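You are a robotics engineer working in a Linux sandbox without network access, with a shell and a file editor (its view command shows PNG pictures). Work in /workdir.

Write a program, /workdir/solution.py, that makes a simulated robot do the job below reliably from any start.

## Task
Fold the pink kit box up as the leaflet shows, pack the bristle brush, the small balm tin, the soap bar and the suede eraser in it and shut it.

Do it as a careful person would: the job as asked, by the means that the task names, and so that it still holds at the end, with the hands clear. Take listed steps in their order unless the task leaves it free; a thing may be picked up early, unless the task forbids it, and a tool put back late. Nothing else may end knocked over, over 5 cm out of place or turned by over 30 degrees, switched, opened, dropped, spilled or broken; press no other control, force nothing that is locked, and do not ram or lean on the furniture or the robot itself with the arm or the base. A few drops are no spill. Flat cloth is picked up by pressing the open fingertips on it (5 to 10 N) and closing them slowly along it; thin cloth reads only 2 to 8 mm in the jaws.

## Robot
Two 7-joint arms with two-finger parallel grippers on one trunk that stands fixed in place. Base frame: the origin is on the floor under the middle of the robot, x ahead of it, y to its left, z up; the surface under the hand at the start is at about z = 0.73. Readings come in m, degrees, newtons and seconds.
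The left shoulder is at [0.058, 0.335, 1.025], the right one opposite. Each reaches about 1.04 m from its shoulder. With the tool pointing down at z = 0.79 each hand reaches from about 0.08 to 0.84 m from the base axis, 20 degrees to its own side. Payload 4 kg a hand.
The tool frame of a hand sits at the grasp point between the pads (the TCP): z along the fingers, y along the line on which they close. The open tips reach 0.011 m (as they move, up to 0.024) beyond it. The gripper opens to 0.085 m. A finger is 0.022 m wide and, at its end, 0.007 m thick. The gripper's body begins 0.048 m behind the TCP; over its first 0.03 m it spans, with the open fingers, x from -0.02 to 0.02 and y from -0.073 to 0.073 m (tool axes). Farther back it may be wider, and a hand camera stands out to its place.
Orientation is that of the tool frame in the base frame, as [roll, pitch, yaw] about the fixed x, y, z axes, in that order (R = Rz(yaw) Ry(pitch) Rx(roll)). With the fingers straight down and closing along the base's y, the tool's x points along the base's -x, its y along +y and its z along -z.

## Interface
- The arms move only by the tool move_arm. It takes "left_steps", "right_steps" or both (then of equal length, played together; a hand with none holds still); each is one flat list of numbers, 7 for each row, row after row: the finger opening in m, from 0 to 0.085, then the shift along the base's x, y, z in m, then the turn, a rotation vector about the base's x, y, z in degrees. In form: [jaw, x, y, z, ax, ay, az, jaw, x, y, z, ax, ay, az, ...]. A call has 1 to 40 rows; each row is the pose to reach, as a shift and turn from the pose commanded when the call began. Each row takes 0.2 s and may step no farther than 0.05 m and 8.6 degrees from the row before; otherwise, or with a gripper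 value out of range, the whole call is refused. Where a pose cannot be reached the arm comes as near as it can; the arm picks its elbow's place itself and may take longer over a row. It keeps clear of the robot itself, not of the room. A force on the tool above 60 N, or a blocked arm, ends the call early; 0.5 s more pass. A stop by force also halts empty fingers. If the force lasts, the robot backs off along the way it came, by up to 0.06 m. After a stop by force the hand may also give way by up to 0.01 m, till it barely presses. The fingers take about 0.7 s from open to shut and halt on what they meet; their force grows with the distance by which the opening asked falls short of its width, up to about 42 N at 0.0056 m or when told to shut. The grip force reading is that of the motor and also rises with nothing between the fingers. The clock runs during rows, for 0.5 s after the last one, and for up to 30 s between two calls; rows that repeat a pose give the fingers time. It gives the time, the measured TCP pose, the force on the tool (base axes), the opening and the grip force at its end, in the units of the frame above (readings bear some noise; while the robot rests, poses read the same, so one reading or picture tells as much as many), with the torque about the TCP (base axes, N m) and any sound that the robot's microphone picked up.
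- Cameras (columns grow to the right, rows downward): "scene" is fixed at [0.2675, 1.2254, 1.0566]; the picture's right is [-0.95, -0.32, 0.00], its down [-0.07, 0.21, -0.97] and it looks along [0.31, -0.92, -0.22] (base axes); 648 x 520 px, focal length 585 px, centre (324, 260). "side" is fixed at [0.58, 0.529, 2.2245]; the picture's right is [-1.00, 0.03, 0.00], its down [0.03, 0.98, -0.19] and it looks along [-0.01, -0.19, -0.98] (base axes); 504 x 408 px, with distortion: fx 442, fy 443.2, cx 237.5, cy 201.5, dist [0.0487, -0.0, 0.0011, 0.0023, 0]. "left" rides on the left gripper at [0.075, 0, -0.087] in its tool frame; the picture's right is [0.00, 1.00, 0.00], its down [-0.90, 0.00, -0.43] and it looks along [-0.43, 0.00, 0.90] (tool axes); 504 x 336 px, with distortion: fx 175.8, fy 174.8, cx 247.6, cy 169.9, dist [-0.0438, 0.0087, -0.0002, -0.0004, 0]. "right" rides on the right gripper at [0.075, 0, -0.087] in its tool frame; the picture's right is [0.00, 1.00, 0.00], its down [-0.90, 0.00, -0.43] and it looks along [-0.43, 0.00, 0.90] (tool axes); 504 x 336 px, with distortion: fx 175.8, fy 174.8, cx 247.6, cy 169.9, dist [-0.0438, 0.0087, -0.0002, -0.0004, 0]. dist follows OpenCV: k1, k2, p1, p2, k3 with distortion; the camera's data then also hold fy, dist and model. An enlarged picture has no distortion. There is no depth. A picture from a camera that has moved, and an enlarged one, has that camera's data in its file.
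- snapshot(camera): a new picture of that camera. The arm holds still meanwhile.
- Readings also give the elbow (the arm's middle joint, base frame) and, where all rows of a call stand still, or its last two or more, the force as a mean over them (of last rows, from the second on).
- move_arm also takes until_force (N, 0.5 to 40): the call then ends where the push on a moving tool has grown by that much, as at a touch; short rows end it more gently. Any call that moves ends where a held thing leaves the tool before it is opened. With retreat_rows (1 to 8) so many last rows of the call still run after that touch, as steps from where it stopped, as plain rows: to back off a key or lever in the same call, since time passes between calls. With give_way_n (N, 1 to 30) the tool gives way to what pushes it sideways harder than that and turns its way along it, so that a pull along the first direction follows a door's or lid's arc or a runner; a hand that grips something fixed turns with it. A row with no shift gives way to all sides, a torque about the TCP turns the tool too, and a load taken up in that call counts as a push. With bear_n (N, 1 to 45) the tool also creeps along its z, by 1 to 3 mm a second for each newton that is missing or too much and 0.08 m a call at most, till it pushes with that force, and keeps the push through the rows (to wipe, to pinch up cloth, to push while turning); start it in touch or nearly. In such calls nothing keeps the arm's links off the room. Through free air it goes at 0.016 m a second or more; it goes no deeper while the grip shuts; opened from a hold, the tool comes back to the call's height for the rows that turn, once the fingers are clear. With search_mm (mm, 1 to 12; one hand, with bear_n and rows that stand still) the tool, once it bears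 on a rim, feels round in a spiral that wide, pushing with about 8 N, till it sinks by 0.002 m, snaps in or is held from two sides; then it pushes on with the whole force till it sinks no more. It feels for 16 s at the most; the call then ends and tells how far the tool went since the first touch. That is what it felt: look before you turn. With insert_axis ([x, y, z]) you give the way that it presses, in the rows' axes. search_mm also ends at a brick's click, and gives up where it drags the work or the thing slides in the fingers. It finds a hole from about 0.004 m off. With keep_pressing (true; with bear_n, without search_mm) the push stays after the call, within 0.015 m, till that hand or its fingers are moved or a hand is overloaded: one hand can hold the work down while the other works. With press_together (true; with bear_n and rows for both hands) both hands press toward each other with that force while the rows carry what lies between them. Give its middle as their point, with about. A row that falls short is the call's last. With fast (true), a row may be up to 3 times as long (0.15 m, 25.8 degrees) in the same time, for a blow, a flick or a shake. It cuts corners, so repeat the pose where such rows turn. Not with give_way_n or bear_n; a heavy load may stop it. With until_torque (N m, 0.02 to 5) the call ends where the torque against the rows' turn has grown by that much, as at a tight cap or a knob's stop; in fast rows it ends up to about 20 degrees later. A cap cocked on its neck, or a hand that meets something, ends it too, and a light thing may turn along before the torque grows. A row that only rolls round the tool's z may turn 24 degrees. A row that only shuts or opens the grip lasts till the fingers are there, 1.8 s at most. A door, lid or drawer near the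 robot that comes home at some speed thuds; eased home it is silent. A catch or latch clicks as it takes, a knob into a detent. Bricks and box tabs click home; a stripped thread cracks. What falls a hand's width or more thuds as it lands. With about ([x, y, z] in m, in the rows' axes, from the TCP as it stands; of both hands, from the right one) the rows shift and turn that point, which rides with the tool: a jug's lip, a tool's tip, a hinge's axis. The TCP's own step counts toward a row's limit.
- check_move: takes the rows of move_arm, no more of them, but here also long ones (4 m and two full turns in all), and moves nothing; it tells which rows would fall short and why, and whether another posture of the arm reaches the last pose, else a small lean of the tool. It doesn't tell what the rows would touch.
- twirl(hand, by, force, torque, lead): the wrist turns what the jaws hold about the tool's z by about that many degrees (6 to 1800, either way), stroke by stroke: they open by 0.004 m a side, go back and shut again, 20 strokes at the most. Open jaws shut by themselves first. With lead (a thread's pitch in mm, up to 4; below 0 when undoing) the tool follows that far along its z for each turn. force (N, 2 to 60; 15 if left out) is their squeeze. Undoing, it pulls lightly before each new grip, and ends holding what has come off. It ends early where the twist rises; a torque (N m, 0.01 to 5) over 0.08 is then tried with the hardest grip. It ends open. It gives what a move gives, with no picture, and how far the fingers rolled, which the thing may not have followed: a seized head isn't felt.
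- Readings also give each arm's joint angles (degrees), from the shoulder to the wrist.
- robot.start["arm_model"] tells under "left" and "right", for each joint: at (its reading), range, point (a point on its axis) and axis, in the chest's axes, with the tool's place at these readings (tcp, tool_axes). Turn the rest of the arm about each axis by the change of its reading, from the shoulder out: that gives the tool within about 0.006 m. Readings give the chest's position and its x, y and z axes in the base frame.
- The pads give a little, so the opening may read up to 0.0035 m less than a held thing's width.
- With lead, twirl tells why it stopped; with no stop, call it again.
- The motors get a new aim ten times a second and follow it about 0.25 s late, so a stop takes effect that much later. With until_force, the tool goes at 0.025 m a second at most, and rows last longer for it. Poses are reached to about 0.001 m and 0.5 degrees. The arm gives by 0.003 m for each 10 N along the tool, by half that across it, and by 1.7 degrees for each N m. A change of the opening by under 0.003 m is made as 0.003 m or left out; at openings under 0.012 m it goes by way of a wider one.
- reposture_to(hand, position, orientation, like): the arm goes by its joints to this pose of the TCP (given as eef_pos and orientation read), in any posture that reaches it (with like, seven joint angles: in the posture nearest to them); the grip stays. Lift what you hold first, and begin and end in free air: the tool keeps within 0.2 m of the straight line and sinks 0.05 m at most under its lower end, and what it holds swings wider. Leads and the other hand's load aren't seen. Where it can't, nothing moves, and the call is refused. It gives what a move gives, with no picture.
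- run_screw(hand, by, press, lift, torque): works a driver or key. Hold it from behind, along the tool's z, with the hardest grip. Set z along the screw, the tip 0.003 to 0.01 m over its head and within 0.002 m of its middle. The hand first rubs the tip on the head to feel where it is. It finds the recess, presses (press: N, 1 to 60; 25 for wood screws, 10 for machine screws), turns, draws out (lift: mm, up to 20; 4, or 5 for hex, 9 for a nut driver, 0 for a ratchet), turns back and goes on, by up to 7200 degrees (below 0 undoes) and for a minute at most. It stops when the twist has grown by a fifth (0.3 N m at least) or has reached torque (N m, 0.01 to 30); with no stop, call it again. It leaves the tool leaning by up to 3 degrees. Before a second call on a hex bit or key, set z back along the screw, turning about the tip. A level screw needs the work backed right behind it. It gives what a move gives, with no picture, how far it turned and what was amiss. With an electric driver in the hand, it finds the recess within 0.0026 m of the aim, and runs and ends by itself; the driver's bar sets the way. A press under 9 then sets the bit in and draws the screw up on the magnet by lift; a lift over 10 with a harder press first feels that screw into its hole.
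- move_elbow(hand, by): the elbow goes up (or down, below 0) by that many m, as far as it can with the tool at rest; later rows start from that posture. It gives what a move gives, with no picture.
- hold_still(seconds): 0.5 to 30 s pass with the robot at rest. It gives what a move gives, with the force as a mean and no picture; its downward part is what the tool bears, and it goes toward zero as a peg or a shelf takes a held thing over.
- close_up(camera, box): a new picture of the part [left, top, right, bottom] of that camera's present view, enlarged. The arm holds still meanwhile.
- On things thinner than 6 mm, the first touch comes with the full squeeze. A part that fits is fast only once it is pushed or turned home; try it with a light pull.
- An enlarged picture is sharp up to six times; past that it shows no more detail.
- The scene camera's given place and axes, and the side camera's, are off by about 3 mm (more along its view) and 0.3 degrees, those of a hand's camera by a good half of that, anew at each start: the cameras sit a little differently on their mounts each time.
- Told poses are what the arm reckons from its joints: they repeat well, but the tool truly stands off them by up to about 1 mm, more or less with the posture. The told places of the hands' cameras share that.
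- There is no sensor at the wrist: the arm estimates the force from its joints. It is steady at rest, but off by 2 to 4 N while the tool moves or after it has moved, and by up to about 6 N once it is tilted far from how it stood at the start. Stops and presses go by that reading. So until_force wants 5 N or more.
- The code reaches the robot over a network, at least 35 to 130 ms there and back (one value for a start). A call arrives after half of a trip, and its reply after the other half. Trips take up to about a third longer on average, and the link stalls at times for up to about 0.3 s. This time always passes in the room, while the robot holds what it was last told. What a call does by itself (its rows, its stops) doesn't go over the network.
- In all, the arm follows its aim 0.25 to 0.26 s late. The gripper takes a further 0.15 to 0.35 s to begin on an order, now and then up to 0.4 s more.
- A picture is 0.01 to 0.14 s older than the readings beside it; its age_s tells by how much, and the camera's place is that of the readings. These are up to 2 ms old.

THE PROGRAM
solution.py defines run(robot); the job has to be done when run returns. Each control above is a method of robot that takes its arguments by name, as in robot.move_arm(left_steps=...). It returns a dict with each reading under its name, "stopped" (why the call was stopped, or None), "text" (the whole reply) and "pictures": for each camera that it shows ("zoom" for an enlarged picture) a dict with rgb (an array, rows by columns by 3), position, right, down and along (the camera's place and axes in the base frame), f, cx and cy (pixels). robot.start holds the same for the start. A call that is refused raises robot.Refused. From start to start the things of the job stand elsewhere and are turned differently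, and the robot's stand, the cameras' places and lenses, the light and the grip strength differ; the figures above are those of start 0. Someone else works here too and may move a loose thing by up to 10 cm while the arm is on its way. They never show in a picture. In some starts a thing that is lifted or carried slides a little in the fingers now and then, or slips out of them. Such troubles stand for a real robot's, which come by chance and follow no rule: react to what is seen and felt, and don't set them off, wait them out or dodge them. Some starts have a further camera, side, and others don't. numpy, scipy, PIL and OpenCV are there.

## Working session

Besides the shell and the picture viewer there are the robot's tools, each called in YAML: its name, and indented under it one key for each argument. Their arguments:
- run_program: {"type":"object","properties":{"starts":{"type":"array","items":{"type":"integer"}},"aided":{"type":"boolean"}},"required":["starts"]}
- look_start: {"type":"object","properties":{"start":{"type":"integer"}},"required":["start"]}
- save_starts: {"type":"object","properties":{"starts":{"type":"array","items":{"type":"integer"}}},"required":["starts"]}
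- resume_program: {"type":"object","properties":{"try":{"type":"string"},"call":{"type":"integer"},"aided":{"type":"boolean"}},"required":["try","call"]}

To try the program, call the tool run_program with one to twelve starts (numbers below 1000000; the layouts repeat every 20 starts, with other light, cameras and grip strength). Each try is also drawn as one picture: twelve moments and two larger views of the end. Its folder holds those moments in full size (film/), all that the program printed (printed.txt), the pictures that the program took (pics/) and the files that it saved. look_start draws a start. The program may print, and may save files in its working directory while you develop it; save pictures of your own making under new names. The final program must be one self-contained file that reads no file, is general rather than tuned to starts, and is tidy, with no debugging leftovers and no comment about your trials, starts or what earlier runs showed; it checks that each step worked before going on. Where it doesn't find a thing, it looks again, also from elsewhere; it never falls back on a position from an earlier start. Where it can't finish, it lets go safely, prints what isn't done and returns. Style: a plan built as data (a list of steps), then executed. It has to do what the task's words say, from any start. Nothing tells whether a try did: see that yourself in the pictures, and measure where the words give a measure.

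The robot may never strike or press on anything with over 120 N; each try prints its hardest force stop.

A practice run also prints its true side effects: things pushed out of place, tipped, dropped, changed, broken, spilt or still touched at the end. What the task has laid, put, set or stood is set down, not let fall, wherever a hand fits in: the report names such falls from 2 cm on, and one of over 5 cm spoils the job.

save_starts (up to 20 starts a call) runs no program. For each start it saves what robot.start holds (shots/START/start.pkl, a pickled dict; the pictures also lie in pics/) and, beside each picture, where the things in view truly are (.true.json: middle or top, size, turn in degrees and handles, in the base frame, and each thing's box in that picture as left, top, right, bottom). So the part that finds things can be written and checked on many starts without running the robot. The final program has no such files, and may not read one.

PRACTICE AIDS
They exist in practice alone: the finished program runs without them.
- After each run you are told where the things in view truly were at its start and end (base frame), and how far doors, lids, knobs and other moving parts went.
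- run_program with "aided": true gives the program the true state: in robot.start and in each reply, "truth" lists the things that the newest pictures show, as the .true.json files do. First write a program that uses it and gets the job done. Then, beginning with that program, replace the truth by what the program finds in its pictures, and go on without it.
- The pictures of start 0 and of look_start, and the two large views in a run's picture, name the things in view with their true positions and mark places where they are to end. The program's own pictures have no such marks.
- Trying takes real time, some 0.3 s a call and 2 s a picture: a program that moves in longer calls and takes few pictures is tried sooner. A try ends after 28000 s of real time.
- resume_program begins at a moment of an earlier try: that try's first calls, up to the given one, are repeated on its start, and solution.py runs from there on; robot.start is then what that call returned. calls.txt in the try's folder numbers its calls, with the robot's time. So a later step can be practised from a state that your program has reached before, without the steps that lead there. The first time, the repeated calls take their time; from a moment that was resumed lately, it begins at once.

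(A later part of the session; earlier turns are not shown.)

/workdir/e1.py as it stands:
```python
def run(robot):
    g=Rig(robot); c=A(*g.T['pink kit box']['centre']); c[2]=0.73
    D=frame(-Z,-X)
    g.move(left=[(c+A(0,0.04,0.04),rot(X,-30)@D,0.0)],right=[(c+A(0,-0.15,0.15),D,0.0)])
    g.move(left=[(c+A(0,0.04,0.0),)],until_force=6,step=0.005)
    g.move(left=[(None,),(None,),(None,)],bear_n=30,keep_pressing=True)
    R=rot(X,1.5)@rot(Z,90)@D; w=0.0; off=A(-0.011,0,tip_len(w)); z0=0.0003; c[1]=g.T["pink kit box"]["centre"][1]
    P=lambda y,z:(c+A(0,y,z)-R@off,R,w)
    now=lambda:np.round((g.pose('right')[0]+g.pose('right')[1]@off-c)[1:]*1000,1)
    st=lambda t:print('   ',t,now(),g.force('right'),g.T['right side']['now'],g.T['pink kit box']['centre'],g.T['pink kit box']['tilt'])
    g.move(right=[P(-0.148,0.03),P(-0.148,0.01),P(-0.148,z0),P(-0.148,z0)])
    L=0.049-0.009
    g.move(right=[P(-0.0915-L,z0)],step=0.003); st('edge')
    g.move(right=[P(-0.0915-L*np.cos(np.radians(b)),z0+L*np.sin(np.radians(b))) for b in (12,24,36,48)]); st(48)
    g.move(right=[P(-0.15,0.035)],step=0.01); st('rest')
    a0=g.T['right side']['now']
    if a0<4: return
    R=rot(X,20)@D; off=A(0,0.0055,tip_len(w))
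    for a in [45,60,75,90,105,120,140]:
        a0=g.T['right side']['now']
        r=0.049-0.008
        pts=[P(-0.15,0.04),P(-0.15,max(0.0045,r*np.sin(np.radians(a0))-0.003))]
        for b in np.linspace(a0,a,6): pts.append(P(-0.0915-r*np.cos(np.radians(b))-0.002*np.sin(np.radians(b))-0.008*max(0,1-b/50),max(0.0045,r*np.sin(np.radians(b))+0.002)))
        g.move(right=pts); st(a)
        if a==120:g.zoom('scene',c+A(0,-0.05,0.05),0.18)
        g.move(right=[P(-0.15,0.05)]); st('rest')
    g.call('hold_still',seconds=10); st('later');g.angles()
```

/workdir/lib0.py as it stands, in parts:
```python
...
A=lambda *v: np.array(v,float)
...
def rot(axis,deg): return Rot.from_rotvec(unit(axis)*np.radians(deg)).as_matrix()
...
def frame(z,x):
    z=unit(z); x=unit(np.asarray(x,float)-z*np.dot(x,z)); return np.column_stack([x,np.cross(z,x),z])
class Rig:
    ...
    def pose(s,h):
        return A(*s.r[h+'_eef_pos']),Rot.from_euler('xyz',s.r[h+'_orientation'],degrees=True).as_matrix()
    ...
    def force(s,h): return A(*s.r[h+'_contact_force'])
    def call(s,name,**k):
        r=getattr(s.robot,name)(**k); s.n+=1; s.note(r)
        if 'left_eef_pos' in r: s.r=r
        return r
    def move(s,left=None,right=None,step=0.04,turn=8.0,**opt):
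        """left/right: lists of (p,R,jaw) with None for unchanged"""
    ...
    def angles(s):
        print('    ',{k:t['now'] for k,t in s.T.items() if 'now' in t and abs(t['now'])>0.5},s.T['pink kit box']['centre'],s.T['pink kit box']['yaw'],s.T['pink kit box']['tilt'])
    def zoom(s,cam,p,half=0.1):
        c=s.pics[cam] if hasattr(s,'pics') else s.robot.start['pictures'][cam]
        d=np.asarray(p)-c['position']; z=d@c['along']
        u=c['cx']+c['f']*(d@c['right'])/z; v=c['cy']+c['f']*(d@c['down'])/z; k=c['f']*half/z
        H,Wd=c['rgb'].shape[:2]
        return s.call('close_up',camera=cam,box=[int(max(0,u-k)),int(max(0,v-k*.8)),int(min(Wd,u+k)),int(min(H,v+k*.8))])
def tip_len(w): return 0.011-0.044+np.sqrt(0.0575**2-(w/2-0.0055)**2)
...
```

run_program:
  starts: [19]
  aided: true

```text
start 19: the program ran to its end; ended at 13 s after 7 calls; force stops 0; side effects: ck box is still touched; picture: runs/011_start19/film.png
truly, at the start (base frame, m): pink kit box middle [0.435, 0.155, 0.731], turned -90.0 degrees; bristle brush middle [0.505, -0.16, 0.749], turned -90.0 degrees; pink kit box inside top [0.437, 0.155, 0.733], turned -90.0 degrees; small balm tin middle [0.43, -0.095, 0.748], turned -90.0 degrees; soap bar middle [0.425, -0.188, 0.748], turned -86.0 degrees; suede eraser middle [0.352, -0.13, 0.747], turned -95.0 degrees; goods board middle [0.43, -0.14, 0.734], turned -90.0 degrees; pink kit box front wall middle [0.334, 0.155, 0.731], turned to -0.0 degrees (shut 90.0, open 0.0); pink kit box back wall middle [0.537, 0.155, 0.731], turned to -0.0 degrees (shut 90.0, open 0.0); pink kit box right side middle [0.435, 0.039, 0.731], turned to 0.0 degrees (shut 90.0, open 0.0); pink kit box left side middle [0.435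, 0.271, 0.731], turned to 0.0 degrees (shut 90.0, open 0.0); pink kit box wall top middle [0.306, 0.155, 0.731], turned to -0.0 degrees (shut 90.0, open 0.0); pink kit box right back ear middle [0.536, 0.039, 0.731], turned to 0.0 degrees (shut 90.0, open 0.0); pink kit box right front ear middle [0.333, 0.039, 0.731], turned to -0.0 degrees (shut 90.0, open 0.0); pink kit box inner wall middle [0.279, 0.155, 0.731], turned to 0.0 degrees (shut 90.0, open 0.0); pink kit box left front ear middle [0.333, 0.271, 0.731], turned to -0.0 degrees (shut 90.0, open 0.0)
truly, at the end (base frame, m): pink kit box middle [0.436, 0.154, 0.731], turned -90.0 degrees; bristle brush middle [0.505, -0.16, 0.749], turned -90.0 degrees; pink kit box inside top [0.438, 0.154, 0.733], turned -90.0 degrees; small balm tin middle [0.43, -0.095, 0.748], turned -90.0 degrees; soap bar middle [0.425, -0.188, 0.748], turned -86.0 degrees; suede eraser middle [0.352, -0.13, 0.747], turned -95.0 degrees; pink kit box right side middle [0.436, 0.037, 0.733], turned to 3.5 degrees (shut 90.0, open 0.0); pink kit box left side middle [0.436, 0.27, 0.732], turned to 0.0 degrees (shut 90.0, open 0.0); pink kit box front wall middle [0.335, 0.153, 0.732], turned to 0.0 degrees (shut 90.0, open 0.0); pink kit box back wall middle [0.537, 0.154, 0.732], turned to 0.0 degrees (shut 90.0, open 0.0); pink kit box right front ear middle [0.334, 0.037, 0.733], turned to 0.0 degrees (shut 90.0, open 0.0); pink kit box right back ear middle [0.537, 0.038, 0.733], turned to 0.0 degrees (shut 90.0, open 0.0); pink kit box left back ear middle [0.537, 0.27, 0.732], turned to 0.0 degrees (shut 90.0, open 0.0); pink kit box left front ear middle [0.334, 0.269, 0.732], turned to 0.0 degrees (shut 90.0, open 0.0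); pink kit box wall top middle [0.307, 0.153, 0.732], turned to 0.0 degrees (shut 90.0, open 0.0); goods board middle [0.43, -0.14, 0.734], turned -90.0 degrees
truly, parts that move: pink kit box front wall turns from 90 (shut) to 0 (open) degrees: -0 at the start, -0 to -0 on the way, 0 at the end; pink kit box back wall turns from 90 (shut) to 0 (open) degrees: -0 at the start, -0 to -0 on the way, 0 at the end; pink kit box right side turns from 90 (shut) to 0 (open) degrees: 0 at the start, 0 to 3.5 on the way, 3.5 at the end; pink kit box left side turns from 90 (shut) to 0 (open) degrees: 0 at the start, 0 to 0 on the way, 0 at the end; pink kit box wall top turns from 90 (shut) to 0 (open) degrees: -0 at the start, -0 to -0 on the way, 0 at the end; pink kit box right back ear turns from 90 (shut) to 0 (open) degrees: 0 at the start, 0 to 0 on the way, 0 at the end; pink kit box right front ear turns from 90 (shut) to 0 (open) degrees: -0 at the start, -0 to -0 on the way, 0 at the end; pink kit box inner wall turns from 90 (shut) to 0 (open) degrees: 0 at the start, 0 to 0 on the way, -0 at the end
   STOP stopped in row 5 (left hand): the force on the tool changed by as much as w
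    edge [-141.3    0.1] [ -3.1 -17.2   5.5] -0.0 [0.436, 0.153, 0.731] 0
    48 [-118.4   29.3] [-0.3  0.2 -0.5] 3.5 [0.436, 0.154, 0.731] 0
    rest [-150.2   34.8] [ 1.   2.5 -0.5] 3.5 [0.436, 0.154, 0.731] 0
```

```bash
cd /workdir; python3 - <<'E'
s=open('e1.py').read()
s=s.replace("""    a0=g.T['right side']['now']
    if a0<4: return
""","""    g.move(right=[P(-0.148,0.01),P(-0.148,z0),P(-0.148,z0)])
    g.move(right=[P(-0.0915-L,z0)],step=0.003); st('edge')
    for a in (15,30,45):
        g.move(right=[P(-0.0915-L*np.cos(np.radians(b)),z0+L*np.sin(np.radians(b))*0.85) for b in (a-7,a)]); st(a)
    g.move(right=[P(-0.15,0.035)],step=0.01); st('rest')
    a0=g.T['right side']['now']
    if a0<8: return
""")
open('e1.py','w').write(s)
E
cat lib0.py e1.py > solution.py
```

```text
(no output)
```

run_program:
  starts: [19]
  aided: true

```text
start 19: the program ran to its end; ended at 55 s after 29 calls; force stops 0; side effects: ck box is still touched; picture: runs/012_start19/film.png
truly, at the start (base frame, m): pink kit box middle [0.435, 0.155, 0.731], turned -90.0 degrees; bristle brush middle [0.505, -0.16, 0.749], turned -90.0 degrees; pink kit box inside top [0.437, 0.155, 0.733], turned -90.0 degrees; small balm tin middle [0.43, -0.095, 0.748], turned -90.0 degrees; soap bar middle [0.425, -0.188, 0.748], turned -86.0 degrees; suede eraser middle [0.352, -0.13, 0.747], turned -95.0 degrees; goods board middle [0.43, -0.14, 0.734], turned -90.0 degrees; pink kit box front wall middle [0.334, 0.155, 0.731], turned to -0.0 degrees (shut 90.0, open 0.0); pink kit box back wall middle [0.537, 0.155, 0.731], turned to -0.0 degrees (shut 90.0, open 0.0); pink kit box right side middle [0.435, 0.039, 0.731], turned to 0.0 degrees (shut 90.0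, open 0.0); pink kit box left side middle [0.435, 0.271, 0.731], turned to 0.0 degrees (shut 90.0, open 0.0); pink kit box wall top middle [0.306, 0.155, 0.731], turned to -0.0 degrees (shut 90.0, open 0.0); pink kit box right back ear middle [0.536, 0.039, 0.731], turned to 0.0 degrees (shut 90.0, open 0.0); pink kit box right front ear middle [0.333, 0.039, 0.731], turned to -0.0 degrees (shut 90.0, open 0.0); pink kit box inner wall middle [0.279, 0.155, 0.731], turned to 0.0 degrees (shut 90.0, open 0.0); pink kit box left front ear middle [0.333, 0.271, 0.731], turned to -0.0 degrees (shut 90.0, open 0.0)
truly, at the end (base frame, m): pink kit box middle [0.437, 0.153, 0.731], turned -90.0 degrees; bristle brush middle [0.505, -0.16, 0.749], turned -90.0 degrees; pink kit box inside top [0.439, 0.153, 0.733], turned -90.0 degrees; small balm tin middle [0.43, -0.095, 0.748], turned -90.0 degrees; soap bar middle [0.425, -0.188, 0.748], turned -86.0 degrees; suede eraser middle [0.352, -0.13, 0.747], turned -95.0 degrees; pink kit box right side middle [0.437, 0.052, 0.754], turned to 68.1 degrees (shut 90.0, open 0.0); pink kit box left side middle [0.437, 0.269, 0.732], turned to 0.0 degrees (shut 90.0, open 0.0); pink kit box front wall middle [0.336, 0.152, 0.732], turned to 0.0 degrees (shut 90.0, open 0.0); pink kit box back wall middle [0.538, 0.153, 0.731], turned to 0.0 degrees (shut 90.0, open 0.0); pink kit box right front ear middle [0.335, 0.051, 0.754], turned to -0.8 degrees (shut 90.0, open 0.0); pink kit box left back ear middle [0.537, 0.269, 0.732], turned to 0.0 degrees (shut 90.0, open 0.0); pink kit box right back ear middle [0.538, 0.052, 0.754], turned to -0.8 degrees (shut 90.0, open 0.0); pink kit box left front ear middle [0.334, 0.268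, 0.732], turned to 0.0 degrees (shut 90.0, open 0.0); pink kit box wall top middle [0.308, 0.152, 0.732], turned to -0.0 degrees (shut 90.0, open 0.0); goods board middle [0.43, -0.14, 0.734], turned -90.0 degrees
truly, parts that move: pink kit box front wall turns from 90 (shut) to 0 (open) degrees: -0 at the start, -0 to -0 on the way, 0 at the end; pink kit box back wall turns from 90 (shut) to 0 (open) degrees: -0 at the start, -0 to -0 on the way, 0 at the end; pink kit box right side turns from 90 (shut) to 0 (open) degrees: 0 at the start, 0 to 136.7 on the way, 68.1 at the end; pink kit box left side turns from 90 (shut) to 0 (open) degrees: 0 at the start, 0 to 0 on the way, 0 at the end; pink kit box wall top turns from 90 (shut) to 0 (open) degrees: -0 at the start, -0 to -0 on the way, -0 at the end; pink kit box right back ear turns from 90 (shut) to 0 (open) degrees: 0 at the start, -3.4 to 0 on the way, -0.8 at the end; pink kit box right front ear turns from 90 (shut) to 0 (open) degrees: -0 at the start, -3.4 to -0 on the way, -0.8 at the end; pink kit box inner wall turns from 90 (shut) to 0 (open) degrees: 0 at the start, 0 to 0 on the way, -0 at the end
   STOP stopped in row 5 (left hand): the force on the tool changed by as much as w
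    edge [-141.3    0.1] [ -3.1 -17.2   5.5] -0.0 [0.436, 0.153, 0.731] 0
    48 [-118.4   29.3] [-0.3  0.2 -0.5] 3.5 [0.436, 0.154, 0.731] 0
    rest [-150.2   34.8] [ 1.   2.5 -0.5] 3.5 [0.436, 0.154, 0.731] 0
    edge [-140.9   -0.3] [ -2.4 -14.7   4.2] 2.9 [0.436, 0.153, 0.731] 0
    15 [-140.3    6.3] [ -1.2 -14.3  -0.4] 10.6 [0.436, 0.153, 0.731] 0
    30 [-137.4   15. ] [ -3.  -19.9   3.2] 21.2 [0.437, 0.154, 0.731] 0
    45 [-132.    25.3] [ -2.8 -22.4  10.2] 34.9 [0.437, 0.154, 0.731] 0
    rest [-149.6   34.8] [-0.6  1.   0.2] 12.3 [0.437, 0.154, 0.731] 0
    45 [-127.8   30.7] [-1.6 -7.7  0.5] 40.9 [0.437, 0.154, 0.731] 0
    rest [-150.    49.2] [-0.8 -0.8 -2. ] 15.0 [0.437, 0.154, 0.731] 0
    60 [-116.1   38.5] [-3.2 -7.2  1.2] 59.5 [0.437, 0.154, 0.731] 0
    rest [-149.4   50.2] [ 0.2  0.7 -1.6] 26.1 [0.437, 0.154, 0.731] 0
    75 [-105.8   41.9] [-4.3 -5.3  1.9] 73.2 [0.437, 0.154, 0.731] 0
    rest [-149.8   50.6] [-1.5 -0.8 -0.7] 33.7 [0.437, 0.153, 0.731] 0
    90 [-94.1  44.3] [-2.1 -3.6  0.4] 88.6 [0.437, 0.153, 0.731] 0
    rest [-150.2   49.7] [-0.3 -0.9  0.1] 42.1 [0.437, 0.153, 0.731] 0
    105 [-83.   42.3] [ 1.4 -4.   0.2] 103.7 [0.437, 0.153, 0.731] 0
    rest [-150.2   49.6] [-1.3  0.8 -1.1] 50.2 [0.437, 0.153, 0.731] 0
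    120 [-72.4  38. ] [-0.6 -2.3  4.1] 119.2 [0.437, 0.153, 0.731] 0
    rest [-149.9   50.2] [-1.6 -0.8 -1.7] 58.7 [0.437, 0.153, 0.731] 0
    140 [-62.2  29.6] [-2.  -2.6  4.8] 136.7 [0.437, 0.153, 0.731] 0
    rest [-150.5   50.3] [-0.7 -0.8 -1.1] 68.1 [0.437, 0.153, 0.731] 0
    later [-150.1   49.9] [-0.9 -0.7 -1. ] 68.1 [0.437, 0.153, 0.731] 0
     {'right side': 68.1, 'right back ear': -0.8, 'right front ear': -0.8} [0.437, 0.153, 0.731] -90.0 0
```

```bash
cd /workdir; cat > e1.py <<'E'
def run(robot):
    g=Rig(robot); c=A(0.437,0.153,0.73)
    D=frame(-Z,-X); w=0.0; g.jaw['right']=0
    R=rot(X,20)@D; off=A(0,0.0,tip_len(w))
    P=lambda y,z:(c+A(0,y,z)-R@off,R,w)
    now=lambda:np.round((g.pose('right')[0]+g.pose('right')[1]@off-c)[1:]*1000,1)
    st=lambda t:print('   ',t,now(),g.force('right'),g.T['right side']['now'],g.T['right front ear']['now'],g.T['pink kit box']['centre'])
    for a,hold in [(150,0),(150,0),(150,10),(165,0),(180,0),(190,0),(190,10)]:
        r=0.04
        pts=[P(-0.13,0.04)]
        for b in np.linspace(70,a,8):
            b=np.radians(b); pts.append(P(-0.0915-r*np.cos(b)-0.007*np.sin(b),0.0015+r*np.sin(b)-0.005*np.cos(b)))
        g.move(right=pts); st(a)
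        if hold: g.call('hold_still',seconds=hold); st('held')
        if a==190 and not hold:g.zoom('scene',c+A(0,-0.05,0.03),0.15)
        g.move(right=pts[::-1]); st('rest')
    g.call('hold_still',seconds=20); st('later');g.angles()
    g.zoom('scene',c+A(0,-0.05,0.03),0.15)
E
cat lib0.py e1.py > solution.py; tail -4 runs/012_start19/calls.txt
```

```text
26 41.4 s move_arm
27 43.5 s move_arm
28 44.9 s move_arm
29 55.5 s hold_still
```

resume_program:
  try: "012_start19"
  call: 28
  aided: true

```text
start 19: the program crashed; ended at 82 s after 12 calls; force stops 0; side effects: ck box is still touched; ck box right side is still touched; picture: runs/013_start19/film.png
truly, at the start (base frame, m): pink kit box middle [0.435, 0.155, 0.731], turned -90.0 degrees; bristle brush middle [0.505, -0.16, 0.749], turned -90.0 degrees; pink kit box inside top [0.437, 0.155, 0.733], turned -90.0 degrees; small balm tin middle [0.43, -0.095, 0.748], turned -90.0 degrees; soap bar middle [0.425, -0.188, 0.748], turned -86.0 degrees; suede eraser middle [0.352, -0.13, 0.747], turned -95.0 degrees; goods board middle [0.43, -0.14, 0.734], turned -90.0 degrees; pink kit box front wall middle [0.334, 0.155, 0.731], turned to -0.0 degrees (shut 90.0, open 0.0); pink kit box back wall middle [0.537, 0.155, 0.731], turned to -0.0 degrees (shut 90.0, open 0.0); pink kit box right side middle [0.435, 0.039, 0.731], turned to 0.0 degrees (shut 90.0, open 0.0); pink kit box left side middle [0.435, 0.271, 0.731], turned to 0.0 degrees (shut 90.0, open 0.0); pink kit box wall top middle [0.306, 0.155, 0.731], turned to -0.0 degrees (shut 90.0, open 0.0); pink kit box right back ear middle [0.536, 0.039, 0.731], turned to 0.0 degrees (shut 90.0, open 0.0); pink kit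 box right front ear middle [0.333, 0.039, 0.731], turned to -0.0 degrees (shut 90.0, open 0.0); pink kit box inner wall middle [0.279, 0.155, 0.731], turned to 0.0 degrees (shut 90.0, open 0.0); pink kit box left front ear middle [0.333, 0.271, 0.731], turned to -0.0 degrees (shut 90.0, open 0.0)
truly, at the end (base frame, m): pink kit box middle [0.437, 0.152, 0.731], turned -90.0 degrees; bristle brush middle [0.505, -0.16, 0.749], turned -90.0 degrees; pink kit box inside top [0.439, 0.152, 0.733], turned -90.0 degrees; small balm tin middle [0.43, -0.095, 0.748], turned -90.0 degrees; soap bar middle [0.425, -0.188, 0.748], turned -86.0 degrees; suede eraser middle [0.352, -0.13, 0.747], turned -95.0 degrees; pink kit box right side middle [0.437, 0.084, 0.739], turned to 161.9 degrees (shut 90.0, open 0.0); pink kit box right front ear middle [0.359, 0.075, 0.766], turned to -78.9 degrees (shut 90.0, open 0.0); pink kit box left side middle [0.437, 0.269, 0.732], turned to 0.0 degrees (shut 90.0, open 0.0); pink kit box right back ear middle [0.516, 0.076, 0.765], turned to -78.9 degrees (shut 90.0, open 0.0); pink kit box front wall middle [0.336, 0.152, 0.732], turned to 0.0 degrees (shut 90.0, open 0.0); pink kit box back wall middle [0.539, 0.153, 0.731], turned to 0.0 degrees (shut 90.0, open 0.0); pink kit box left back ear middle [0.538, 0.269, 0.732], turned to 0.0 degrees (shut 90.0, open 0.0); pink kit box left front ear middle [0.334, 0.268, 0.732], turned to 0.0 degrees (shut 90.0, open 0.0); pink kit box wall top middle [0.308, 0.152, 0.732], turned to -0.0 degrees (shut 90.0, open 0.0); pink kit box inner wall middle [0.281, 0.152, 0.732], turned to -0.0 degrees (shut 90.0, open 0.0)
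truly, parts that move: pink kit box front wall turns from 90 (shut) to 0 (open) degrees: -0 at the start, -0 to -0 on the way, 0 at the end; pink kit box back wall turns from 90 (shut) to 0 (open) degrees: -0 at the start, -0 to -0 on the way, 0 at the end; pink kit box right side turns from 90 (shut) to 0 (open) degrees: 0 at the start, 0 to 161.9 on the way, 161.9 at the end; pink kit box left side turns from 90 (shut) to 0 (open) degrees: 0 at the start, 0 to 0 on the way, 0 at the end; pink kit box wall top turns from 90 (shut) to 0 (open) degrees: -0 at the start, -0 to -0 on the way, -0 at the end; pink kit box right back ear turns from 90 (shut) to 0 (open) degrees: 0 at the start, -78.9 to 0 on the way, -78.9 at the end; pink kit box right front ear turns from 90 (shut) to 0 (open) degrees: -0 at the start, -78.9 to -0 on the way, -78.9 at the end; pink kit box inner wall turns from 90 (shut) to 0 (open) degrees: 0 at the start, 0 to 0 on the way, -0 at the end
    150 [-63.3  27.7] [-1.5 -9.1  5.6] 139.6 -8.2 [0.437, 0.153, 0.731]
    rest [-129.   40.] [-1.1 -1.7 -0.3] 73.2 -0.9 [0.437, 0.153, 0.731]
    150 [-62.8  27.7] [-2.4 -7.8  5.7] 140.0 -9.0 [0.437, 0.153, 0.731]
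    rest [-129.5   40. ] [-0.2  0.2 -0.8] 73.1 -0.9 [0.437, 0.153, 0.731]
    150 [-62.8  27.8] [-3.  -9.3  5.9] 140.1 -9.2 [0.437, 0.153, 0.731]
    held [-61.5  26.7] [-2.2 -7.3  3.8] 142.7 -18.4 [0.437, 0.153, 0.731]
    rest [-129.7   39.9] [-1.9  0.3 -1.3] 84.8 -6.9 [0.437, 0.153, 0.731]
    165 [-59.2  23.7] [ -3.9 -16.4  13.1] 147.4 -26.9 [0.437, 0.153, 0.731]
    rest [-129.7   39.6] [-0.6 -0.5 -1.1] 75.8 -15.6 [0.437, 0.152, 0.731]
    180 [-55.7  16.3] [ -2.5 -10.7  11.3] 159.0 -68.2 [0.437, 0.152, 0.731]
    rest [-129.7   40. ] [-1.2 -0.4 -0.3] 89.1 -36.2 [0.437, 0.152, 0.731]
    190 [-54.8  14.3] [ -8.2 -17.7  28.8] 161.9 -78.9 [0.437, 0.152, 0.731]
Traceback (most recent call last):
  File "solution.py", line 89, in run
    if a==190 and not hold:g.zoom('scene',c+A(0,-0.05,0.03),0.15)
                           ~~~~~~^^^^^^^^^^^^^^^^^^^^^^^^^^^^^^^^
  File "solution.py", line 66, in zoom
    c=s.pics[cam] if hasattr(s,'pics') else s.robot.start['pictures'][cam]
                                            ~~~~~~~~~~~~~~~~~~~~~~~~~^^^^^
KeyError: 'scene'
```

```bash
cd /workdir; python3 - <<'E'
s=open('lib0.py').read()
s=s.replace("""        c=s.pics[cam] if hasattr(s,'pics') else s.robot.start['pictures'][cam]
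""","""        c=s.robot.start['pictures'].get(cam) if cam in ('scene','side') else None
        if c is None: c=s.robot.start['pictures'][cam]=s.call('snapshot',camera=cam)['pictures'][cam]
""")
open('lib0.py','w').write(s)
E
cat > e1.py <<'E'
def run(robot):
    g=Rig(robot); c=A(0.437,0.153,0.73)
    D=frame(-Z,-X); w=0.0; g.jaw['right']=0
    R=rot(X,20)@D; off=A(0,0.0,tip_len(w))
    P=lambda y,z:(c+A(0,y,z)-R@off,R,w)
    now=lambda:np.round((g.pose('right')[0]+g.pose('right')[1]@off-c)[1:]*1000,1)
    st=lambda t:print('   ',t,round(g.r['time'],1),now(),g.force('right'),g.T['right side']['now'],g.T['right front ear']['now'])
    for a,hold in [(130,10),(130,0),(130,30),(130,0),(100,0)]:
        r=0.04
        pts=[P(-0.135,0.04)]
        for b in np.linspace(70,a,8):
            b=np.radians(b); pts.append(P(-0.0915-r*np.cos(b)-0.007*np.sin(b),0.0015+r*np.sin(b)-0.005*np.cos(b)))
        g.move(right=pts); st(a)
        if hold: g.call('hold_still',seconds=hold); st('held')
        g.move(right=pts[::-1]); st('rest')
        if hold:
            for t in (2,8): g.call('hold_still',seconds=t); st('later')
E
cat lib0.py e1.py > solution.py
```

```text
(no output)
```

resume_program:
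  try: "012_start19"
  call: 28
  aided: true

```text
start 19: the program ran to its end; ended at 132 s after 16 calls; force stops 0; side effects: ck box is still touched; picture: runs/014_start19/film.png
truly, at the start (base frame, m): pink kit box middle [0.435, 0.155, 0.731], turned -90.0 degrees; bristle brush middle [0.505, -0.16, 0.749], turned -90.0 degrees; pink kit box inside top [0.437, 0.155, 0.733], turned -90.0 degrees; small balm tin middle [0.43, -0.095, 0.748], turned -90.0 degrees; soap bar middle [0.425, -0.188, 0.748], turned -86.0 degrees; suede eraser middle [0.352, -0.13, 0.747], turned -95.0 degrees; goods board middle [0.43, -0.14, 0.734], turned -90.0 degrees; pink kit box front wall middle [0.334, 0.155, 0.731], turned to -0.0 degrees (shut 90.0, open 0.0); pink kit box back wall middle [0.537, 0.155, 0.731], turned to -0.0 degrees (shut 90.0, open 0.0); pink kit box right side middle [0.435, 0.039, 0.731], turned to 0.0 degrees (shut 90.0, open 0.0); pink kit box left side middle [0.435, 0.271, 0.731], turned to 0.0 degrees (shut 90.0, open 0.0); pink kit box wall top middle [0.306, 0.155, 0.731], turned to -0.0 degrees (shut 90.0, open 0.0); pink kit box right back ear middle [0.536, 0.039, 0.731], turned to 0.0 degrees (shut 90.0, open 0.0); pink kit box right front ear middle [0.333, 0.039, 0.731], turned to -0.0 degrees (shut 90.0, open 0.0); pink kit box inner wall middle [0.279, 0.155, 0.731], turned to 0.0 degrees (shut 90.0, open 0.0); pink kit box left front ear middle [0.333, 0.271, 0.731], turned to -0.0 degrees (shut 90.0, open 0.0)
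truly, at the end (base frame, m): pink kit box middle [0.437, 0.151, 0.731], turned -90.0 degrees; bristle brush middle [0.505, -0.16, 0.749], turned -90.0 degrees; pink kit box inside top [0.439, 0.151, 0.733], turned -90.0 degrees; small balm tin middle [0.43, -0.095, 0.748], turned -90.0 degrees; soap bar middle [0.425, -0.188, 0.748], turned -86.0 degrees; suede eraser middle [0.352, -0.13, 0.747], turned -95.0 degrees; pink kit box right side middle [0.437, 0.052, 0.755], turned to 72.2 degrees (shut 90.0, open 0.0); pink kit box left side middle [0.438, 0.267, 0.732], turned to 0.0 degrees (shut 90.0, open 0.0); pink kit box front wall middle [0.336, 0.151, 0.732], turned to 0.0 degrees (shut 90.0, open 0.0); pink kit box back wall middle [0.538, 0.151, 0.731], turned to 0.0 degrees (shut 90.0, open 0.0); pink kit box right back ear middle [0.538, 0.051, 0.755], turned to -0.8 degrees (shut 90.0, open 0.0); pink kit box right front ear middle [0.334, 0.052, 0.755], turned to -0.7 degrees (shut 90.0, open 0.0); pink kit box left back ear middle [0.538, 0.267, 0.732], turned to 0.0 degrees (shut 90.0, open 0.0); pink kit box left front ear middle [0.335, 0.267, 0.732], turned to 0.0 degrees (shut 90.0, open 0.0); pink kit box wall top middle [0.308, 0.151, 0.732], turned to -0.0 degrees (shut 90.0, open 0.0); goods board middle [0.43, -0.14, 0.734], turned -90.0 degrees
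truly, parts that move: pink kit box front wall turns from 90 (shut) to 0 (open) degrees: -0 at the start, -0 to -0 on the way, 0 at the end; pink kit box back wall turns from 90 (shut) to 0 (open) degrees: -0 at the start, -0 to -0 on the way, 0 at the end; pink kit box right side turns from 90 (shut) to 0 (open) degrees: 0 at the start, 0 to 128.3 on the way, 72.2 at the end; pink kit box left side turns from 90 (shut) to 0 (open) degrees: 0 at the start, 0 to 0 on the way, 0 at the end; pink kit box wall top turns from 90 (shut) to 0 (open) degrees: -0 at the start, -0 to -0 on the way, -0 at the end; pink kit box right back ear turns from 90 (shut) to 0 (open) degrees: 0 at the start, -0.8 to 0 on the way, -0.8 at the end; pink kit box right front ear turns from 90 (shut) to 0 (open) degrees: -0 at the start, -0.8 to -0 on the way, -0.7 at the end; pink kit box inner wall turns from 90 (shut) to 0 (open) degrees: 0 at the start, 0 to 0 on the way, -0 at the end
    130 47.2 [-71.1  34.9] [-0.5 -2.9  0.5] 126.6 -0.8
    held 57.8 [-71.2  35.4] [ 0.1 -3.   0.6] 126.2 -0.8
    rest 60.1 [-134.2   39.9] [-1.5 -0.9 -0.4] 70.5 -0.8
    later 62.7 [-133.9   39.9] [-1.5 -0.8 -0.3] 70.5 -0.8
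    later 71.3 [-134.    39.9] [-1.6 -0.8 -0.2] 70.5 -0.8
    130 73.6 [-71.  35.] [ 0.  -4.5 -3.5] 127.5 -0.8
    rest 76.0 [-134.3   39.6] [-0.6  0.4 -0.8] 70.8 -0.8
    130 78.3 [-70.9  34.9] [ 0.1 -2.7 -1.4] 127.7 -0.8
    held 108.9 [-71.   35.4] [ 0.2 -2.5 -1.1] 127.7 -0.8
    rest 111.2 [-134.6   39.6] [-0.4  1.5 -1.1] 72.0 -0.8
    later 113.8 [-134.6   39.5] [-0.7  1.5 -1.4] 72.0 -0.8
    later 122.3 [-134.6   39.5] [-0.8  1.5 -1.3] 72.0 -0.7
    130 124.7 [-71.2  35.2] [-1.7 -2.  -0.9] 128.3 -0.7
    rest 127.2 [-134.3   39.6] [-1.   1.2 -0.6] 72.2 -0.7
    100 129.6 [-90.8  41.3] [ 0.7 -1.9 -0.6] 102.0 -0.7
    rest 131.9 [-134.2   39.6] [-0.2  0.2 -1.6] 72.2 -0.7
```

```bash
cd /workdir; cat > e1.py <<'E'
def run(robot):
    g=Rig(robot); c=A(0.435,0.155,0.73)
    D=rot(Y,25.5)@frame(-Z,-X)
    for x in (-0.12,0.05,0.22):
        g.move(left=[(c+A(x,0,0.2)-D@A(0.075,0,-0.087),D,0.085)])
        g.call('close_up',camera='left',box=[248,70,398,200])
        g.call('close_up',camera='left',box=[98,70,248,200])
    g.call('snapshot',camera='scene')
E
cat lib0.py e1.py > solution.py
```

```text
(no output)
```

run_program:
  starts: [17]

```text
start 17: the program ran to its end; ended at 6 s after 10 calls; force stops 0; side effects: none; picture: runs/015_start17/film.png
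truly, at the start (base frame, m): pink kit box middle [0.435, 0.155, 0.731], turned -90.0 degrees; bristle brush middle [0.505, -0.16, 0.749], turned -90.0 degrees; pink kit box inside top [0.437, 0.155, 0.733], turned -90.0 degrees; small balm tin middle [0.43, -0.095, 0.748], turned -90.0 degrees; soap bar middle [0.425, -0.188, 0.748], turned -86.0 degrees; suede eraser middle [0.352, -0.13, 0.747], turned -95.0 degrees; pink kit box back wall middle [0.537, 0.155, 0.731], turned to -0.0 degrees (shut 90.0, open 0.0); pink kit box left back ear middle [0.536, 0.271, 0.731], turned to 0.0 degrees (shut 90.0, open 0.0); pink kit box left side middle [0.435, 0.271, 0.731], turned to 0.0 degrees (shut 90.0, open 0.0); goods board middle [0.43, -0.14, 0.734], turned -90.0 degrees; pink kit box lid middle [0.633, 0.155, 0.731], turned to 0.0 degrees (shut 90.0, open 0.0); pink kit box left lid wing middle [0.636, 0.261, 0.731], turned to 0.0 degrees (shut 90.0, open 0.0); pink kit box right back ear middle [0.536, 0.039, 0.731], turned to 0.0 degrees (shut 90.0, open 0.0); pink kit box front wall middle [0.334, 0.155, 0.731], turned to -0.0 degrees (shut 90.0, open 0.0); pink kit box right side middle [0.435, 0.039, 0.731], turned to 0.0 degrees (shut 90.0, open 0.0); pink kit box left front ear middle [0.333, 0.271, 0.731], turned to -0.0 degrees (shut 90.0, open 0.0)
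truly, at the end (base frame, m): pink kit box middle [0.435, 0.155, 0.731], turned -90.0 degrees; bristle brush middle [0.505, -0.16, 0.749], turned -90.0 degrees; pink kit box inside top [0.437, 0.155, 0.733], turned -90.0 degrees; small balm tin middle [0.43, -0.095, 0.748], turned -90.0 degrees; soap bar middle [0.425, -0.188, 0.748], turned -86.0 degrees; suede eraser middle [0.352, -0.13, 0.747], turned -95.0 degrees; pink kit box lid middle [0.633, 0.155, 0.731], turned to 0.0 degrees (shut 90.0, open 0.0); pink kit box lid flap middle [0.724, 0.155, 0.731], turned to 0.0 degrees (shut 90.0, open 0.0); pink kit box back wall middle [0.537, 0.155, 0.731], turned to -0.0 degrees (shut 90.0, open 0.0); pink kit box right lid wing middle [0.636, 0.05, 0.731], turned to 0.0 degrees (shut 90.0, open 0.0); pink kit box left lid wing middle [0.636, 0.261, 0.731], turned to 0.0 degrees (shut 90.0, open 0.0); pink kit box right back ear middle [0.536, 0.039, 0.731], turned to 0.0 degrees (shut 90.0, open 0.0); pink kit box left back ear middle [0.536, 0.271, 0.731], turned to 0.0 degrees (shut 90.0, open 0.0); pink kit box right side middle [0.435, 0.039, 0.731], turned to 0.0 degrees (shut 90.0, open 0.0); pink kit box left side middle [0.435, 0.271, 0.731], turned to 0.0 degrees (shut 90.0, open 0.0); pink kit box front wall middle [0.334, 0.155, 0.731], turned to -0.0 degrees (shut 90.0, open 0.0)
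truly, parts that move: pink kit box back wall turns from 90 (shut) to 0 (open) degrees: -0 at the start, -0 to -0 on the way, -0 at the end; pink kit box left back ear turns from 90 (shut) to 0 (open) degrees: 0 at the start, 0 to 0 on the way, 0 at the end; pink kit box left side turns from 90 (shut) to 0 (open) degrees: 0 at the start, 0 to 0 on the way, 0 at the end; pink kit box lid turns from 90 (shut) to 0 (open) degrees: 0 at the start, 0 to 0 on the way, 0 at the end; pink kit box left lid wing turns from 90 (shut) to 0 (open) degrees: 0 at the start, 0 to 0 on the way, 0 at the end; pink kit box right back ear turns from 90 (shut) to 0 (open) degrees: 0 at the start, 0 to 0 on the way, 0 at the end; pink kit box front wall turns from 90 (shut) to 0 (open) degrees: -0 at the start, -0 to -0 on the way, -0 at the end; pink kit box right side turns from 90 (shut) to 0 (open) degrees: 0 at the start, 0 to 0 on the way, 0 at the end
```

```bash
cd /workdir; cat > rect.py <<'E'
import cv2,json,glob,numpy as np
S=3000
xs=np.arange(-0.26,0.36,1/S); ys=np.arange(0.16,-0.16,-1/S)
Xg,Yg=np.meshgrid(xs,ys)
P=np.dstack([Xg+0.435,Yg+0.155,np.full_like(Xg,0.733)])
acc=np.zeros(Xg.shape+(3,),np.uint8);best=np.full(Xg.shape,9.)
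for f in sorted(glob.glob('runs/015_start17/pics/*zoom.png')):
    c=json.load(open(f[:-3]+'json')); im=cv2.imread(f)
    d=P-c['position']; z=d@c['along']; u=c['cx']+c['f']*(d@c['right'])/z; v=c['cy']+c.get('fy',c['f'])*(d@c['down'])/z
    ok=(u>0)&(u<im.shape[1]-1)&(v>0)&(v<im.shape[0]-1)
    r=np.linalg.norm(d[...,:2],axis=2); m=ok&(r<best)
    w=cv2.remap(im,u.astype('f4'),v.astype('f4'),cv2.INTER_CUBIC); acc[m]=w[m]; best[m]=r[m]
    print(f,im.shape,c)
cv2.imwrite('v/rect_raw.png',acc)
for x in np.arange(-0.24,0.36,0.02):
    u=int((x+0.26)*S); cv2.line(acc,(u,0),(u,12),(255,255,255)); cv2.putText(acc,str(round(x*1000)),(u-14,26),0,0.4,(255,255,255))
for y in np.arange(-0.14,0.15,0.02):
    v=int((0.16-y)*S); cv2.line(acc,(0,v),(12,v),(255,255,255)); cv2.putText(acc,str(round(y*1000)),(14,v+4),0,0.4,(255,255,255))
cv2.imwrite('v/rect.png',acc)
E
python3 rect.py | head -1
```

```text
runs/015_start17/pics/002_zoom.png (332, 504, 3) {'position': [0.3155, 0.156, 0.9309], 'right': [-0.0015, 1.0, -0.0038], 'down': [1.0, 0.0015, 0.0004], 'along': [0.0004, -0.0038, -1.0], 'f': 429.4, 'cx': 60.0, 'cy': 255.2, 'age_s': 0.037}
```

View /workdir/v/rect.png

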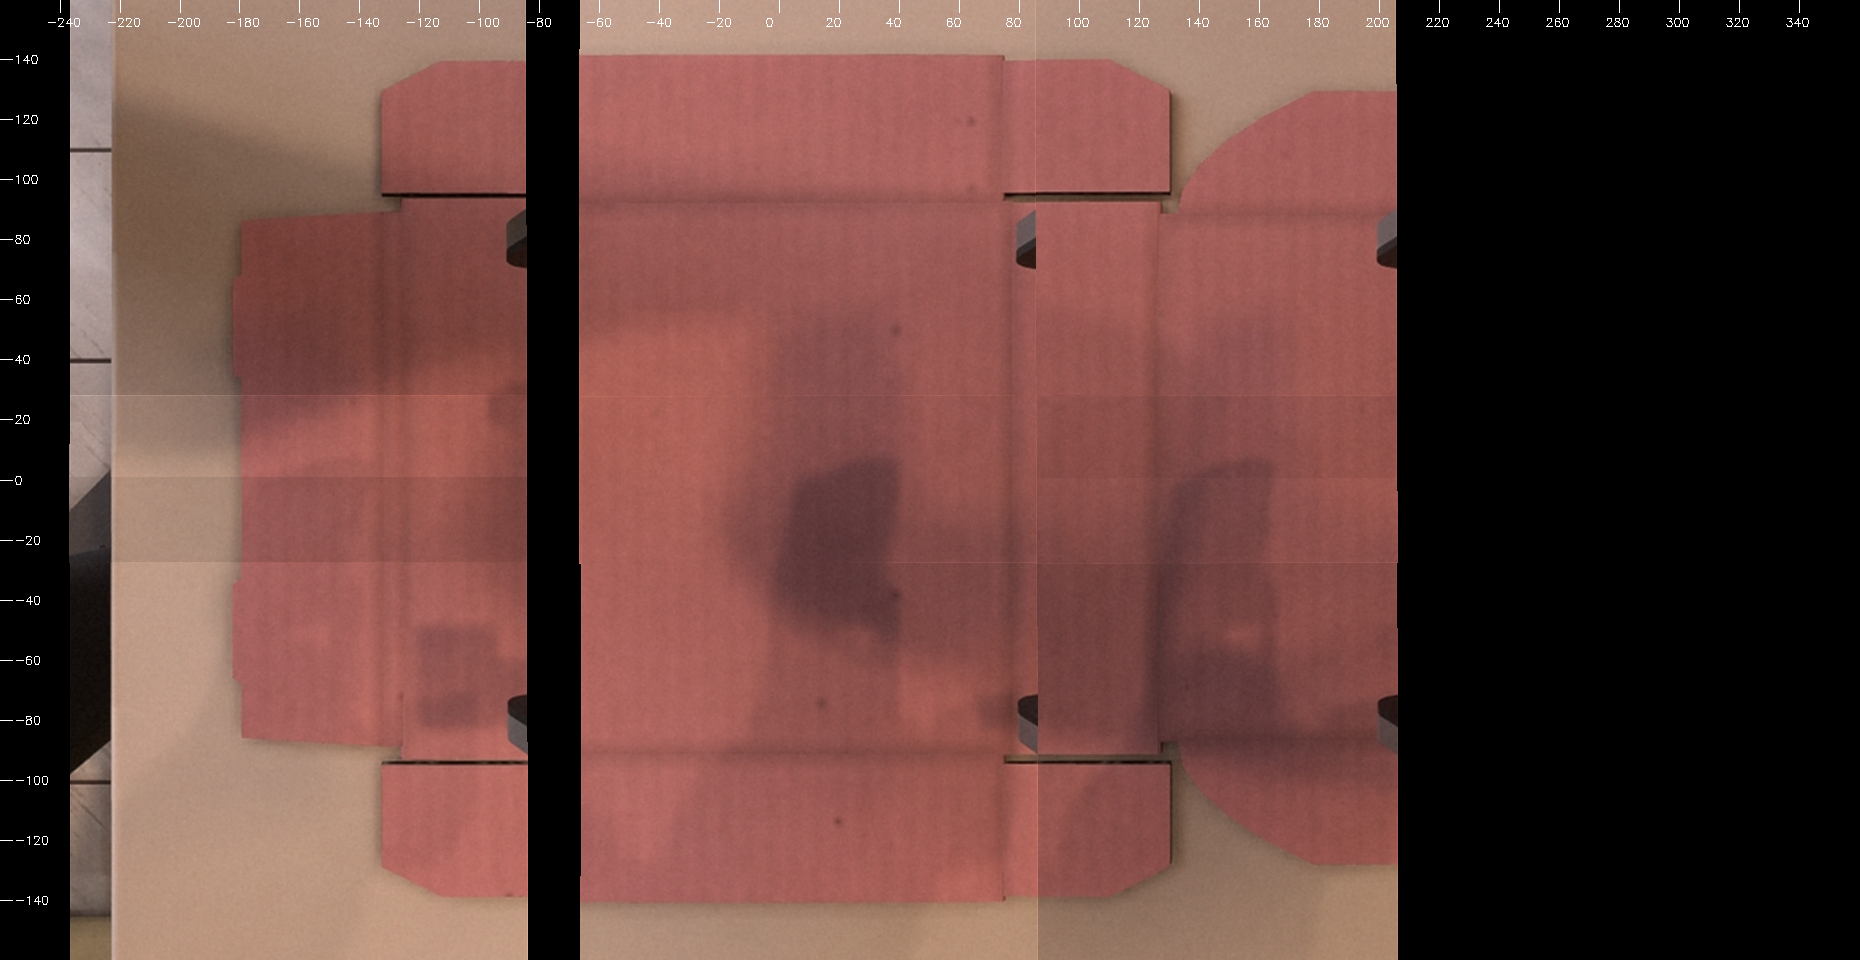

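```bash
cd /workdir; sed -e "s#runs/015_start17/pics/\*zoom.png#runs/002_start17/pics/00[78]_zoom.png#; s/S=3000/S=2000/" rect.py > rect2.py; python3 rect2.py >/dev/null; grep -h -A0 "" runs/015_start17/printed.txt | head -3
```

```text
(no output)
```

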